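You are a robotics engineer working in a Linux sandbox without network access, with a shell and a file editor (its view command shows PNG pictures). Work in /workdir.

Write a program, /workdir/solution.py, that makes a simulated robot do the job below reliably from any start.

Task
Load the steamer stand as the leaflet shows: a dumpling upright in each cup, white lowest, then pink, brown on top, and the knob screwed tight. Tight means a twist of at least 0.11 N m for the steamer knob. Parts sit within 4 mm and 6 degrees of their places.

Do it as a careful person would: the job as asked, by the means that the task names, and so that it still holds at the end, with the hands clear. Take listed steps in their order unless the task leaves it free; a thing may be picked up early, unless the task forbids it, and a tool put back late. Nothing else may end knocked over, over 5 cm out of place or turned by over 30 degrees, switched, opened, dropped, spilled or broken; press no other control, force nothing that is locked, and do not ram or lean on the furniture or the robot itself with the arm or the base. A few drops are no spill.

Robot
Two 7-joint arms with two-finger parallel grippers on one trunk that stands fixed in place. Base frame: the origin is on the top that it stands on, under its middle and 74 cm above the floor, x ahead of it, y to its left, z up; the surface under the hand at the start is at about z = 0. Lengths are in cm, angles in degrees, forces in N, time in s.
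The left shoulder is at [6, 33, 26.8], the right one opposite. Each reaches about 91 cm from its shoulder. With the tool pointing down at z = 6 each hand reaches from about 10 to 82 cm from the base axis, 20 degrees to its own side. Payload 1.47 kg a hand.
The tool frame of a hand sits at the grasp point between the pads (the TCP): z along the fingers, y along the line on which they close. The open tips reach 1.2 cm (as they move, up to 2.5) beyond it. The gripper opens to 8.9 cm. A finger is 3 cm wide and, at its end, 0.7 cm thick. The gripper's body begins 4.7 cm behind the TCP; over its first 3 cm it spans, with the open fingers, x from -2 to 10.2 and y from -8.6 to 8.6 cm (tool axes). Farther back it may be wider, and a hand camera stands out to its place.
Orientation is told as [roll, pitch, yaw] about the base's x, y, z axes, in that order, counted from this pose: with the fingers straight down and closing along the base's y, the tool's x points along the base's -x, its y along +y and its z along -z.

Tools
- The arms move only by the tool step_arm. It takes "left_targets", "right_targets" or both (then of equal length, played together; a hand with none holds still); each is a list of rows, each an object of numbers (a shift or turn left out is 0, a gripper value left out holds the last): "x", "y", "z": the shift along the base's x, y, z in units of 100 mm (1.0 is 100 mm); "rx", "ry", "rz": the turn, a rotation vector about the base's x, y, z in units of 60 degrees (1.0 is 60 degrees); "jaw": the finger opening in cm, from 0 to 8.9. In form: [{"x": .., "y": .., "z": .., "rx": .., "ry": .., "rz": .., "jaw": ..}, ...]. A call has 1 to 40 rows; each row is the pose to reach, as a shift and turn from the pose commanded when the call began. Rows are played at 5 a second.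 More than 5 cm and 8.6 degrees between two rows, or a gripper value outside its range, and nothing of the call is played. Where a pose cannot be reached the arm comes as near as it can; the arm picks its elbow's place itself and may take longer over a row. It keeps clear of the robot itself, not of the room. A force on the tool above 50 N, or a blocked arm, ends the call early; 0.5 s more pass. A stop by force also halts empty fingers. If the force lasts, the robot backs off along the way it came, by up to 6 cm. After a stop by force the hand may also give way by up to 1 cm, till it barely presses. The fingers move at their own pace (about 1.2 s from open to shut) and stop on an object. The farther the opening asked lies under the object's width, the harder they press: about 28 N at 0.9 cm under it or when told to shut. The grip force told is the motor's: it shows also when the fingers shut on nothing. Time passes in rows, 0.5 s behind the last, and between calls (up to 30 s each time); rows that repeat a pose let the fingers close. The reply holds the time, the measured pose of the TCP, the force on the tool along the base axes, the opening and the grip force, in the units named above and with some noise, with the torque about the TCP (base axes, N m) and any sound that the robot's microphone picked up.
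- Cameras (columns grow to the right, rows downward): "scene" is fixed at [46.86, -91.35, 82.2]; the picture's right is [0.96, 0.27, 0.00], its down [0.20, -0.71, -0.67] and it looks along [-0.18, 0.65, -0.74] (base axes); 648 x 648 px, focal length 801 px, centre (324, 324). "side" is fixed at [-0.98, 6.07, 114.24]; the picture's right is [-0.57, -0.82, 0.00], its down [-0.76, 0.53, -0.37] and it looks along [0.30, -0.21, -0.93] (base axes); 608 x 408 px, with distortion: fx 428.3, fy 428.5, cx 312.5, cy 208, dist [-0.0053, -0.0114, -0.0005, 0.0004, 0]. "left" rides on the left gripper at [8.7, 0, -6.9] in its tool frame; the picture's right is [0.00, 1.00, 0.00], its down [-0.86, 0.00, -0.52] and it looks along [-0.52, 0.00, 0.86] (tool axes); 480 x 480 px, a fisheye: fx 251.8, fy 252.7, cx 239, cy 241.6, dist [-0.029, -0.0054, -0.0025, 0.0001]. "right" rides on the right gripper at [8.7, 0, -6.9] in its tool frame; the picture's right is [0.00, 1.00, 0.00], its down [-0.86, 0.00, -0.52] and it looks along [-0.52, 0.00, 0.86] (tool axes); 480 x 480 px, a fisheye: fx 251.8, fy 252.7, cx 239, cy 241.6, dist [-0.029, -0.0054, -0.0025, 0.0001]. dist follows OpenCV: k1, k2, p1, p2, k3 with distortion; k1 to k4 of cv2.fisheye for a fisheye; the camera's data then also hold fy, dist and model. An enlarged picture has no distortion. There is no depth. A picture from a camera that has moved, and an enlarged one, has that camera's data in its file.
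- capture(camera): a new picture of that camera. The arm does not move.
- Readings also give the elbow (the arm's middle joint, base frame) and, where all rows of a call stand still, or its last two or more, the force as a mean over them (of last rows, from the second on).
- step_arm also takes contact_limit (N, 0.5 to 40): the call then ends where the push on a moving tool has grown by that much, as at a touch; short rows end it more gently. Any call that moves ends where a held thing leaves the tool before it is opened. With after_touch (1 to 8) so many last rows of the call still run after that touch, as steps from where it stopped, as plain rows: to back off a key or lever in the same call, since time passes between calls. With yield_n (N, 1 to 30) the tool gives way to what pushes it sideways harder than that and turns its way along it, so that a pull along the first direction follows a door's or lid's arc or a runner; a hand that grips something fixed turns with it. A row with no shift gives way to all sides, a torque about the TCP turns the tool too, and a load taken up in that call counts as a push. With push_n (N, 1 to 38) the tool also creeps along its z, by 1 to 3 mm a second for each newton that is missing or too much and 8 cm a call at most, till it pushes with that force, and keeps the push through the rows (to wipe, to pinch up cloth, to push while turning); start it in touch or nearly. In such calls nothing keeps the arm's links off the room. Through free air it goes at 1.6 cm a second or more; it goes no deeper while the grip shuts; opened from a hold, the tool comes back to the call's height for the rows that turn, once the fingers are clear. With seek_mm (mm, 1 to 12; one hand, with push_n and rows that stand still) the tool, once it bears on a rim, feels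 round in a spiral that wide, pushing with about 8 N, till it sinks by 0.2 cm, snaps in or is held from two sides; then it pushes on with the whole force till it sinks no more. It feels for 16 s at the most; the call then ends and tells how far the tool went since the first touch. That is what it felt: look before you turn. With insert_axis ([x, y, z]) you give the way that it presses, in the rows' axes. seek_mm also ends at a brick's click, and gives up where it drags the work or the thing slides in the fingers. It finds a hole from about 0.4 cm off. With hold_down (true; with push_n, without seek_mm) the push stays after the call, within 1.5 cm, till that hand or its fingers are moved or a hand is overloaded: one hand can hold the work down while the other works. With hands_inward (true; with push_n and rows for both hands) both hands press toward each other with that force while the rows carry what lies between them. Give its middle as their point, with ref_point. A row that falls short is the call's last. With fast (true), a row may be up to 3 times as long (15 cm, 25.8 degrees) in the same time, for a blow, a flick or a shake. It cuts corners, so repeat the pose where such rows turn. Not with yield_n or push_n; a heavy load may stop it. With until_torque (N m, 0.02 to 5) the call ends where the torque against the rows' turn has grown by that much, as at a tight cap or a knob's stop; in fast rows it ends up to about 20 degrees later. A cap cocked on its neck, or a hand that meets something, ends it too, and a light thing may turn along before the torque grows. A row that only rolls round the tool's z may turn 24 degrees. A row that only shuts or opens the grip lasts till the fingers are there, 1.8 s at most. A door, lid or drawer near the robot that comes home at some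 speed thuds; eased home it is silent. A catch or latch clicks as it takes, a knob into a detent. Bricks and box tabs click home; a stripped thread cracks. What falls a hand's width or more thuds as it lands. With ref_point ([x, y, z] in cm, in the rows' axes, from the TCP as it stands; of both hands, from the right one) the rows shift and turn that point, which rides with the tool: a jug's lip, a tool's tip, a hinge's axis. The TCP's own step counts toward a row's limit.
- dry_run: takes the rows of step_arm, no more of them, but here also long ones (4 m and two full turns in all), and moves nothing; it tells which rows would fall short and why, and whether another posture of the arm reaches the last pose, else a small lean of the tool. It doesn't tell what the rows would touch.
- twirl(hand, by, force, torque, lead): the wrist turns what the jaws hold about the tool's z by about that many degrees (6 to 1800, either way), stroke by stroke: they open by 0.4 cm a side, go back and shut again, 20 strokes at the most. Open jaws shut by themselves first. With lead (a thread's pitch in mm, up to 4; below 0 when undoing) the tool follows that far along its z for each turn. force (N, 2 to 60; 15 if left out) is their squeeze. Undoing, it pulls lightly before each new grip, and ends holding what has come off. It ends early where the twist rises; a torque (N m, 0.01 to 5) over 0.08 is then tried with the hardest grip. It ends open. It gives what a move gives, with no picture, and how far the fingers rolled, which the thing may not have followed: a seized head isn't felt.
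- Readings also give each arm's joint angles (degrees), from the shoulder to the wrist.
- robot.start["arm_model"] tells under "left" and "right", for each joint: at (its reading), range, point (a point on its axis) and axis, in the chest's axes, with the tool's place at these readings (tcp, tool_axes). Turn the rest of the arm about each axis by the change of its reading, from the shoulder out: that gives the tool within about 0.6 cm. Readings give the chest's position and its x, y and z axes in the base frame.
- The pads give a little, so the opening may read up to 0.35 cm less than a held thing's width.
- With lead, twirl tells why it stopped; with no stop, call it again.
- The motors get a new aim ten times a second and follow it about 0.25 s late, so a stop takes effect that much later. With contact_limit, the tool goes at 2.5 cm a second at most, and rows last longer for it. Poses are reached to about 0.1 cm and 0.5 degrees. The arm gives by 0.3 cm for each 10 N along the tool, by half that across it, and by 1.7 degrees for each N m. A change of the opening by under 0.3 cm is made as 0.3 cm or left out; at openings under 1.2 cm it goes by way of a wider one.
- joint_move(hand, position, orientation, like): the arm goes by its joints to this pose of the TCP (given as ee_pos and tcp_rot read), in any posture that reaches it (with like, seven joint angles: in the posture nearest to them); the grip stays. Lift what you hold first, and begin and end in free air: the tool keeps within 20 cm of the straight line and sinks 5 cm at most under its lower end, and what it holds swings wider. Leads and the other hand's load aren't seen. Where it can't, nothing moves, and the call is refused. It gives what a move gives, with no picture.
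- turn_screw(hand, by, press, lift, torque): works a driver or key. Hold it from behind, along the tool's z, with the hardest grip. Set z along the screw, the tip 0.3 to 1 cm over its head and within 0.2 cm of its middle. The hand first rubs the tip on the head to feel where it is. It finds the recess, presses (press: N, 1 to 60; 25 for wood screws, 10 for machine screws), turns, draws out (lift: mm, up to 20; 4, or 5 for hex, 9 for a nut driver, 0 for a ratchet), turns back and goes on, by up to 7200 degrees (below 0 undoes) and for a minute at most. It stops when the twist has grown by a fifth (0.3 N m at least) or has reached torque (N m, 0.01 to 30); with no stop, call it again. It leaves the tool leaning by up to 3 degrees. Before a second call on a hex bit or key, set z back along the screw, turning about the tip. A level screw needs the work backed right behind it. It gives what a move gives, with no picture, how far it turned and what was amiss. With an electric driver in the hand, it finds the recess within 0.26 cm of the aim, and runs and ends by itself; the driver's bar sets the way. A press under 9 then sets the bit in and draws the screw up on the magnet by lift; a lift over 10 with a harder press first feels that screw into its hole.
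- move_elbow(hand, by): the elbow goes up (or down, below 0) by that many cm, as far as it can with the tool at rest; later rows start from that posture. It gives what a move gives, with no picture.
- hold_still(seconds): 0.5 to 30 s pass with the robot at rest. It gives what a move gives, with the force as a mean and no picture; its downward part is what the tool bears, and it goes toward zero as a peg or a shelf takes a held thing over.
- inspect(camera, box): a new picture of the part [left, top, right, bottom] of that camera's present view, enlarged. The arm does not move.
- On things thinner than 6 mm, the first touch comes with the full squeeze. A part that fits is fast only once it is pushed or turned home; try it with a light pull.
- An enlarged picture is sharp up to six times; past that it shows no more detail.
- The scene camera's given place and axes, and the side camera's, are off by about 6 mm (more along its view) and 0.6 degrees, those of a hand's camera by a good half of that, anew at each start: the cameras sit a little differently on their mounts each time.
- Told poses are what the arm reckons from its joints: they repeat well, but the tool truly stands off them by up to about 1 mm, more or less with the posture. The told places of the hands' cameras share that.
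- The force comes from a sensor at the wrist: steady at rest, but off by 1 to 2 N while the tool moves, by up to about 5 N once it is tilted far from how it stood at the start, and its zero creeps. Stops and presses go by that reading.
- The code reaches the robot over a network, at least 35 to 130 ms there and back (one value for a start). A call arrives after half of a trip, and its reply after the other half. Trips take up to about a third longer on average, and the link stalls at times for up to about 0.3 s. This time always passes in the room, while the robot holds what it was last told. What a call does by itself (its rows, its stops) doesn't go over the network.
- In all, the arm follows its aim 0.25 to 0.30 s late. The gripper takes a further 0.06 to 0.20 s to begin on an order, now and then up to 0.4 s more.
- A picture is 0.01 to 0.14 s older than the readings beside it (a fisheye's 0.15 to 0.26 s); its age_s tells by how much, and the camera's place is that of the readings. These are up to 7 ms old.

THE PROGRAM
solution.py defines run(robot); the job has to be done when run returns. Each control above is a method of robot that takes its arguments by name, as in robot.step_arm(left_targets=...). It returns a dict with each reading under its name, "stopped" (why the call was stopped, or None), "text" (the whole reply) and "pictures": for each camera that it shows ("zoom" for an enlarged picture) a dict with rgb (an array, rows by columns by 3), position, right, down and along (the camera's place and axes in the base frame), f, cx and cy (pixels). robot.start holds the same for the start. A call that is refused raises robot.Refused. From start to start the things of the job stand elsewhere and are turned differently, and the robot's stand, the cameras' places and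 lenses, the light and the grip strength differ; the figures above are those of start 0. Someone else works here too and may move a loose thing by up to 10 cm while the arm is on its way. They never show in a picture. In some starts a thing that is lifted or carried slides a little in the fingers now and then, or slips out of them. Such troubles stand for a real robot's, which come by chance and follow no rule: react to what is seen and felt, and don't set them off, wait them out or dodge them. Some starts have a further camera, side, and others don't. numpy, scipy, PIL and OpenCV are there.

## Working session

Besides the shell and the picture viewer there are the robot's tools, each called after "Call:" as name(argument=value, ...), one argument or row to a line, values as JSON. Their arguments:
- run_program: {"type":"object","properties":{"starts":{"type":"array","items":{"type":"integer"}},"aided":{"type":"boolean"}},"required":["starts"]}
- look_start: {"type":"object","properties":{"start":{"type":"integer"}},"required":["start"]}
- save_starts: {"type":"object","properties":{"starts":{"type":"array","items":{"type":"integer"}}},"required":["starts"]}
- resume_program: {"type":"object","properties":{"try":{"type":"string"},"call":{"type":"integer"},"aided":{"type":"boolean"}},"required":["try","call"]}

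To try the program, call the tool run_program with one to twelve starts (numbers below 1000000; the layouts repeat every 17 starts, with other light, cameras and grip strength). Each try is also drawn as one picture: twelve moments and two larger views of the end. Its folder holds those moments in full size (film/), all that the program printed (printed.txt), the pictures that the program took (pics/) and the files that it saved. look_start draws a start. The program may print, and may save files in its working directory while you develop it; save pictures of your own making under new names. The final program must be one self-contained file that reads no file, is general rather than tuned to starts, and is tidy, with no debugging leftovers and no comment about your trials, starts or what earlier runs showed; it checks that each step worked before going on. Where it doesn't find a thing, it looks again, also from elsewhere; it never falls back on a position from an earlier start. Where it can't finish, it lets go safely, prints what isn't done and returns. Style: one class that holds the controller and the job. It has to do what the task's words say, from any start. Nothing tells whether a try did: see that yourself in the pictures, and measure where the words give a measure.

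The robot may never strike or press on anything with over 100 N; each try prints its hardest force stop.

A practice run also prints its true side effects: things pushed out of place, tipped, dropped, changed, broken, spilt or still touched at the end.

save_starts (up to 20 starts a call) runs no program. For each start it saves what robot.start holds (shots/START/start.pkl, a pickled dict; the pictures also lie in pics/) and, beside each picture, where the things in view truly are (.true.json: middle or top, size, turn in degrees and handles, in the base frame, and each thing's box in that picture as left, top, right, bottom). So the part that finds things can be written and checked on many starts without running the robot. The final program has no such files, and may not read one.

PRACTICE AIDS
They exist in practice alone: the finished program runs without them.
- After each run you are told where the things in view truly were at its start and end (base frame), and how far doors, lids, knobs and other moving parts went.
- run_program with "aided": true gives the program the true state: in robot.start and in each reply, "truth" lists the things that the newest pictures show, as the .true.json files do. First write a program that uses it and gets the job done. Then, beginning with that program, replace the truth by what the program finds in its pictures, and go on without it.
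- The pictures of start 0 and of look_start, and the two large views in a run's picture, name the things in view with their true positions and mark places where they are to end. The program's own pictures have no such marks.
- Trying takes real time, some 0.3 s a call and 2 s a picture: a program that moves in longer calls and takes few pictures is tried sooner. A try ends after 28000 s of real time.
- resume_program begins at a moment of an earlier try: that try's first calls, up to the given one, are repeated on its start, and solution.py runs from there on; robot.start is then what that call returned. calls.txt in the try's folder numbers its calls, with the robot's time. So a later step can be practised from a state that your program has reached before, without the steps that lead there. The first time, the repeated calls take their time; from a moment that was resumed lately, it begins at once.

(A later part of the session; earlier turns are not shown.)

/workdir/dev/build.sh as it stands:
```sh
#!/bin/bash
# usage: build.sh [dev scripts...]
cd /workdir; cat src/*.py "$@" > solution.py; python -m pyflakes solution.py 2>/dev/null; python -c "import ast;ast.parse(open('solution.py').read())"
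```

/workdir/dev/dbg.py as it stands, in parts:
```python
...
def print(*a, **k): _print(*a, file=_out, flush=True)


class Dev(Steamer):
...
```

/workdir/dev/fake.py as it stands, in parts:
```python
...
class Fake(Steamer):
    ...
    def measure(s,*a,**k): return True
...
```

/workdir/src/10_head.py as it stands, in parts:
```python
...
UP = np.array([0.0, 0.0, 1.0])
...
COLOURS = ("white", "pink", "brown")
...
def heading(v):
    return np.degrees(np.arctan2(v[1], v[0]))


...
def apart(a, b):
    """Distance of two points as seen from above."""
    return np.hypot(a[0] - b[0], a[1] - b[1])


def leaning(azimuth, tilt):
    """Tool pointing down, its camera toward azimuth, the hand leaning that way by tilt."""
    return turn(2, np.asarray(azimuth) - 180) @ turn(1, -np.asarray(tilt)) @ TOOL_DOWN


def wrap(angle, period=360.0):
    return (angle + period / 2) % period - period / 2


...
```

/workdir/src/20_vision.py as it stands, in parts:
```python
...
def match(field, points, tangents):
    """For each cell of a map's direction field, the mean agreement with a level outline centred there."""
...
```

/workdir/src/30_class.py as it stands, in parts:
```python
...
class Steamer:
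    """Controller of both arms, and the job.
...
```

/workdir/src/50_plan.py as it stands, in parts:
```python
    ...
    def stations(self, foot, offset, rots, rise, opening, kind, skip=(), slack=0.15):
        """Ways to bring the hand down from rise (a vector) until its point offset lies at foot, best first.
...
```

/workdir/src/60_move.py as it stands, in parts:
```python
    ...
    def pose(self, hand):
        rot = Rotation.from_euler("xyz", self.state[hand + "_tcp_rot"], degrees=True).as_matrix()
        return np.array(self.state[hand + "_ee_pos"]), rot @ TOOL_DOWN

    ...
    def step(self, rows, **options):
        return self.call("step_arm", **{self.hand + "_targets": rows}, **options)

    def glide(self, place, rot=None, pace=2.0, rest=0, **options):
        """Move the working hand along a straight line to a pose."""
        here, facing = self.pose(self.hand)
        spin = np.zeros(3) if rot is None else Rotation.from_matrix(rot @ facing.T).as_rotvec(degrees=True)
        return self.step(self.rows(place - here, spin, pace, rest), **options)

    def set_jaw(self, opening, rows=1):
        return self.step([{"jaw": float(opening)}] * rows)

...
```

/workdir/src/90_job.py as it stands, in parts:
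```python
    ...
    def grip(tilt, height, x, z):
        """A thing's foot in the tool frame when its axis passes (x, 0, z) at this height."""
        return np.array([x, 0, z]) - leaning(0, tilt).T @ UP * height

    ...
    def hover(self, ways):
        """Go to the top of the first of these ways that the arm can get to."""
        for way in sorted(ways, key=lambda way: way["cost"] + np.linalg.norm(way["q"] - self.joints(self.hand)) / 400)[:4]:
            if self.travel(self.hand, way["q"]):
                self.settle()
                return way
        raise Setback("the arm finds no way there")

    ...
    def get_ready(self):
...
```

Call:
resume_program(
  try="018_start12",
  call=167,
  aided=true,
)

```text
start 12: the program ran to its end; ended at 317 s after 51 calls; force stops 0; side effects: ds pink2 broken; picture: runs/021_start12/film.png
truly, at the start (base frame, cm): steamer stand middle [19.0, -27.1, 8.1], turned -93.0 degrees; steamer plate middle [21.1, -6.8, 2.3], turned -119.0 degrees; white dumpling middle [24.3, -56.4, 2.0], turned 155.0 degrees; white dumpling middle [3.5, -56.0, 1.6], turned -110.0 degrees; white dumpling middle [31.3, -75.5, 1.6], turned -95.0 degrees; white dumpling middle [22.7, -38.0, 1.6], turned -25.0 degrees; steamer plate middle [44.4, -3.2, 2.3], turned -97.0 degrees; pink dumpling middle [56.8, -62.0, 1.6], turned -172.0 degrees; pink dumpling middle [44.2, -45.0, 1.6], turned -60.0 degrees; pink dumpling middle [19.9, -48.2, 1.6], turned 5.0 degrees; pink dumpling middle [27.1, -69.7, 2.0], turned -41.0 degrees; steamer plate middle [45.5, -22.2, 2.3], turned -50.0 degrees; brown dumpling middle [29.9, -44.3, 1.6], turned 42.0 degrees; brown dumpling middle [40.5, -68.5, 2.0], turned -27.0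 degrees; brown dumpling middle [33.5, -62.0, 2.0], turned -102.0 degrees; brown dumpling middle [40.3, -62.2, 2.0], turned 60.0 degrees
truly, at the end (base frame, cm): steamer stand middle [21.9, -25.7, 8.1], turned -93.0 degrees; steamer plate middle [21.9, -25.7, 3.5], turned -160.0 degrees; white dumpling middle [20.5, -21.2, 3.1], turned -68.0 degrees; white dumpling middle [23.7, -30.2, 3.1], turned -164.0 degrees; white dumpling middle [26.6, -24.1, 3.1], turned 5.0 degrees; steamer plate middle [44.4, -3.2, 2.3], turned -97.0 degrees; pink dumpling middle [56.8, -62.0, 1.6], turned -172.0 degrees; pink dumpling middle [44.2, -45.0, 1.6], turned -60.0 degrees; pink dumpling middle [19.9, -48.3, 1.6], turned 5.0 degrees; pink dumpling middle [27.1, -69.7, 2.0], turned -41.0 degrees; steamer plate middle [21.9, -25.7, 8.1], turned -70.0 degrees; brown dumpling middle [29.9, -44.3, 1.6], turned 42.0 degrees; brown dumpling middle [40.5, -68.5, 2.0], turned -27.0 degrees; brown dumpling middle [33.5, -62.0, 2.0], turned -102.0 degrees; brown dumpling middle [40.3, -62.2, 2.0], turned 60.0 degrees; steamer knob middle [42.4, -37.2, 1.3], turned -88.0 degrees
0 | [3.0] | 255.9 w3.67 g1.2! z1.6 | 257.0 w3.05 g2.6 z1.6 | 258.1 w3.20 g4.9 z1.6 | 259.2 w3.08 g2.3 z1.6 | up 260.3 w3.08 g2.3 z1.9
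0 | [3.0] | 264.8 w3.27 g2.0! z1.6 | 265.9 w3.95 g0.0 z1.6 | 267.0 w3.08 g2.5 z1.6 | 268.1 w3.08 g2.2 z1.6 | up 269.2 w3.08 g2.5 z1.9
0 | [3.6, 3.0] | 272.9 w3.55 g0.1 z1.6 | 274.2 w3.05 g2.8 z1.6 | 275.3 w3.05 g2.5 z1.6 | 276.4 w3.05 g2.9 z1.6 | 277.5 w3.05 g3.0 z1.6 | up 278.6 w3.05 g2.6 z1.9
0 | [2.9] | 283.1 w3.00 g3.3 z1.6 | 284.2 w3.00 g3.2 z1.6 | 285.3 w3.00 g3.5 z1.6 | 286.4 w3.00 g3.3 z1.6 | up 287.4 w3.00 g3.1 z1.9
-0.04 | [3.0] | 293.0 w3.05 g3.3 z1.6 | 294.1 w3.05 g3.2 z1.6 | 295.2 w3.05 g2.9 z1.6 | 296.3 w3.05 g2.5 z1.6 | up 297.4 w3.05 g2.4 z1.9
0 | [3.0] | 301.9 w3.08 g2.3 z1.6 | 303.0 w3.08 g2.6 z1.6 | 304.1 w3.08 g2.0 z1.6 | 305.2 w3.08 g2.4 z1.6 | up 306.2 w3.08 g2.5 z1.9
0 | [2.9] | 310.2 w2.85 g15.2 z1.6 | 311.3 w3.05 g5.8 z1.6 | 312.4 w2.92 g2.8 z1.6 | 313.5 w2.92 g2.6 z1.6 | up 314.6 w2.92 g2.3 z1.8
```

```bash
cd /workdir && cat > dev/e10.py <<'E'


VARS = [(1.3, [3.0, 3.0]), (1.3, [3.6, 3.6, 3.0, 3.0]), (0.8, [3.0, 3.0]), (0.8, [3.6, 3.6, 3.0, 3.0]), (0.8, [3.6, 3.6, 3.15, 3.15]), (0.8, [3.15, 3.15])]


def run(robot):
    s = Dev(robot)
    def rep(r): return '%.2f/%.1f%s' % (r['right_opening'], r['right_grasp_force'], '!' if r['stopped'] else '')
    def true(r, p): return min([t for t in r['truth'] if 'dumpling' in t['name']], key=lambda t: apart(t['centre'], p))
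    s.get_ready()
    az = np.arange(0, 360, 10.0)
    for i, d in enumerate([t for t in s.things if t['kind'] in COLOURS]):
        h, ws = VARS[i % len(VARS)]
        try:
            s.set_jaw(4.6)
            offset, rots = s.grip(20, h, 0.7, 2.45), leaning(az, 20)
            way = s.hover(s.stations(d['place'], offset, rots, 7 * UP, 4.6, d['kind'], [d]))
            Steamer.note, keep = Steamer.note, Dev.note; Dev.note = Steamer.note; ok = s.measure(d, reach=1.2); Dev.note = keep
            if not ok: continue
        except Setback: continue
        goal = d['place'] - way['rot'] @ offset
        s.glide(goal + 3.5 * UP, way['rot'], rest=1); r = s.glide(goal, pace=0.5, rest=1)
        t = true(r, d['place']); print(i, d['kind'], d['place'], h, ws, 'relyaw %.0f' % wrap(t['yaw'] - heading(way['rot'][:, 1])), t.get('id', ''))
        for k in range(6):
            out = [rep(s.step([dict(jaw=w) for w in ws])), rep(s.step([{}])), rep(s.step([{}]))]
            r = s.glide(goal + 3.6 * UP, pace=1.2, rest=1); t = true(r, d['place'])
            out += ['up', rep(r), '%.1f' % (t['centre'][2] - 1.6 - d['place'][2] - (s.pose('right')[0] - goal)[2]), 't%d' % t['tilt']]
            lost = t['centre'][2] < 3 or r['stopped']
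            if lost: s.set_jaw(4.6, 2)
            s.glide(goal + 0.05 * UP, pace=0.8, rest=1); s.set_jaw(4.6, 2); s.glide(goal, rest=1)
            print('    ', *out)
        s.glide(goal + 7 * UP)
E
dev/build.sh dev/dbg.py dev/e10.py
```

```text
(no output)
```

Call:
run_program(
  starts=[12,3],
  aided=true,
)

```text
start 12: the program ran to its end; ended at 865 s after 622 calls; force stops 0; side effects: none; picture: runs/022_start12/film.png
truly, at the start (base frame, cm): steamer stand middle [19.0, -27.1, 8.1], turned -93.0 degrees; steamer plate middle [21.1, -6.8, 2.3], turned -119.0 degrees; white dumpling middle [24.3, -56.4, 2.0], turned 155.0 degrees; white dumpling middle [3.5, -56.0, 1.6], turned -110.0 degrees; white dumpling middle [31.3, -75.5, 1.6], turned -95.0 degrees; white dumpling middle [22.7, -38.0, 1.6], turned -25.0 degrees; steamer plate middle [44.4, -3.2, 2.3], turned -97.0 degrees; pink dumpling middle [56.8, -62.0, 1.6], turned -172.0 degrees; pink dumpling middle [44.2, -45.0, 1.6], turned -60.0 degrees; pink dumpling middle [19.9, -48.2, 1.6], turned 5.0 degrees; pink dumpling middle [27.1, -69.7, 2.0], turned -41.0 degrees; steamer plate middle [45.5, -22.2, 2.3], turned -50.0 degrees; brown dumpling middle [29.9, -44.3, 1.6], turned 42.0 degrees; brown dumpling middle [40.5, -68.5, 2.0], turned -27.0 degrees; brown dumpling middle [33.5, -62.0, 2.0], turned -102.0 degrees; brown dumpling middle [40.3, -62.2, 2.0], turned 60.0 degrees
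truly, at the end (base frame, cm): steamer stand middle [19.0, -27.1, 8.1], turned -93.0 degrees; steamer plate middle [21.1, -6.8, 2.3], turned -119.0 degrees; white dumpling middle [24.5, -56.7, 2.0], turned 153.0 degrees; white dumpling middle [3.4, -56.0, 1.6], turned -116.0 degrees; white dumpling middle [31.3, -75.6, 1.6], turned -100.0 degrees; white dumpling middle [22.5, -38.0, 1.6], turned -20.0 degrees; steamer plate middle [44.4, -3.2, 2.3], turned -97.0 degrees; pink dumpling middle [56.9, -61.9, 1.6], turned 178.0 degrees; pink dumpling middle [44.1, -45.0, 1.6], turned -66.0 degrees; pink dumpling middle [19.5, -47.9, 1.6], turned 19.0 degrees; pink dumpling middle [27.1, -69.8, 2.0], turned -38.0 degrees; steamer plate middle [45.5, -22.2, 2.3], turned -50.0 degrees; brown dumpling middle [29.9, -44.3, 1.6], turned 41.0 degrees; brown dumpling middle [40.5, -68.6, 2.0], turned -19.0 degrees; brown dumpling middle [33.4, -62.0, 2.0], turned -96.0 degrees; brown dumpling middle [40.2, -62.3, 2.0], turned 68.0 degrees

start 3: the program ran to its end; ended at 742 s after 570 calls; force stops 0; side effects: none; picture: runs/022_start3/film.png
truly, at the start (base frame, cm): steamer stand middle [17.6, -17.1, 8.1], turned -37.0 degrees; steamer plate middle [21.3, 7.2, 2.3], turned 93.0 degrees; white dumpling middle [25.7, -31.4, 1.6], turned 140.0 degrees; white dumpling middle [46.3, -29.9, 1.6], turned -114.0 degrees; white dumpling middle [32.7, -59.0, 2.0], turned -65.0 degrees; white dumpling middle [15.5, -33.3, 1.6], turned 136.0 degrees; steamer plate middle [45.8, 6.9, 2.3], turned -99.0 degrees; pink dumpling middle [57.1, -56.7, 1.6], turned -52.0 degrees; pink dumpling middle [16.3, -42.7, 1.6], turned 58.0 degrees; pink dumpling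 middle [36.9, -65.4, 1.6], turned -114.0 degrees; pink dumpling middle [32.2, -35.4, 1.6], turned 41.0 degrees; steamer plate middle [42.8, -13.1, 2.3], turned -55.0 degrees; brown dumpling middle [13.5, -50.4, 1.6], turned 64.0 degrees; brown dumpling middle [41.1, -58.1, 2.0], turned 38.0 degrees; brown dumpling middle [39.7, -31.2, 1.6], turned 25.0 degrees; brown dumpling middle [17.9, -60.8, 1.6], turned 160.0 degrees
truly, at the end (base frame, cm): steamer stand middle [17.6, -17.1, 8.1], turned -37.0 degrees; steamer plate middle [21.3, 7.2, 2.3], turned 93.0 degrees; white dumpling middle [25.4, -31.5, 1.6], turned 134.0 degrees; white dumpling middle [46.2, -29.8, 1.6], turned -122.0 degrees; white dumpling middle [32.6, -59.3, 2.0], turned -64.0 degrees; white dumpling middle [15.5, -33.3, 1.6], turned 136.0 degrees; steamer plate middle [45.8, 6.9, 2.3], turned -99.0 degrees; pink dumpling middle [57.3, -57.0, 1.6], turned -53.0 degrees; pink dumpling middle [16.5, -43.0, 1.6], turned 69.0 degrees; pink dumpling middle [37.0, -65.4, 1.6], turned -120.0 degrees; pink dumpling middle [32.1, -35.5, 1.6], turned 40.0 degrees; steamer plate middle [42.8, -13.1, 2.3], turned -55.0 degrees; brown dumpling middle [13.3, -50.2, 1.6], turned 59.0 degrees; brown dumpling middle [41.1, -58.2, 2.0], turned 45.0 degrees; brown dumpling middle [39.6, -31.2, 1.6], turned 26.0 degrees; brown dumpling middle [17.9, -60.9, 1.6], turned 153.0 degrees
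```

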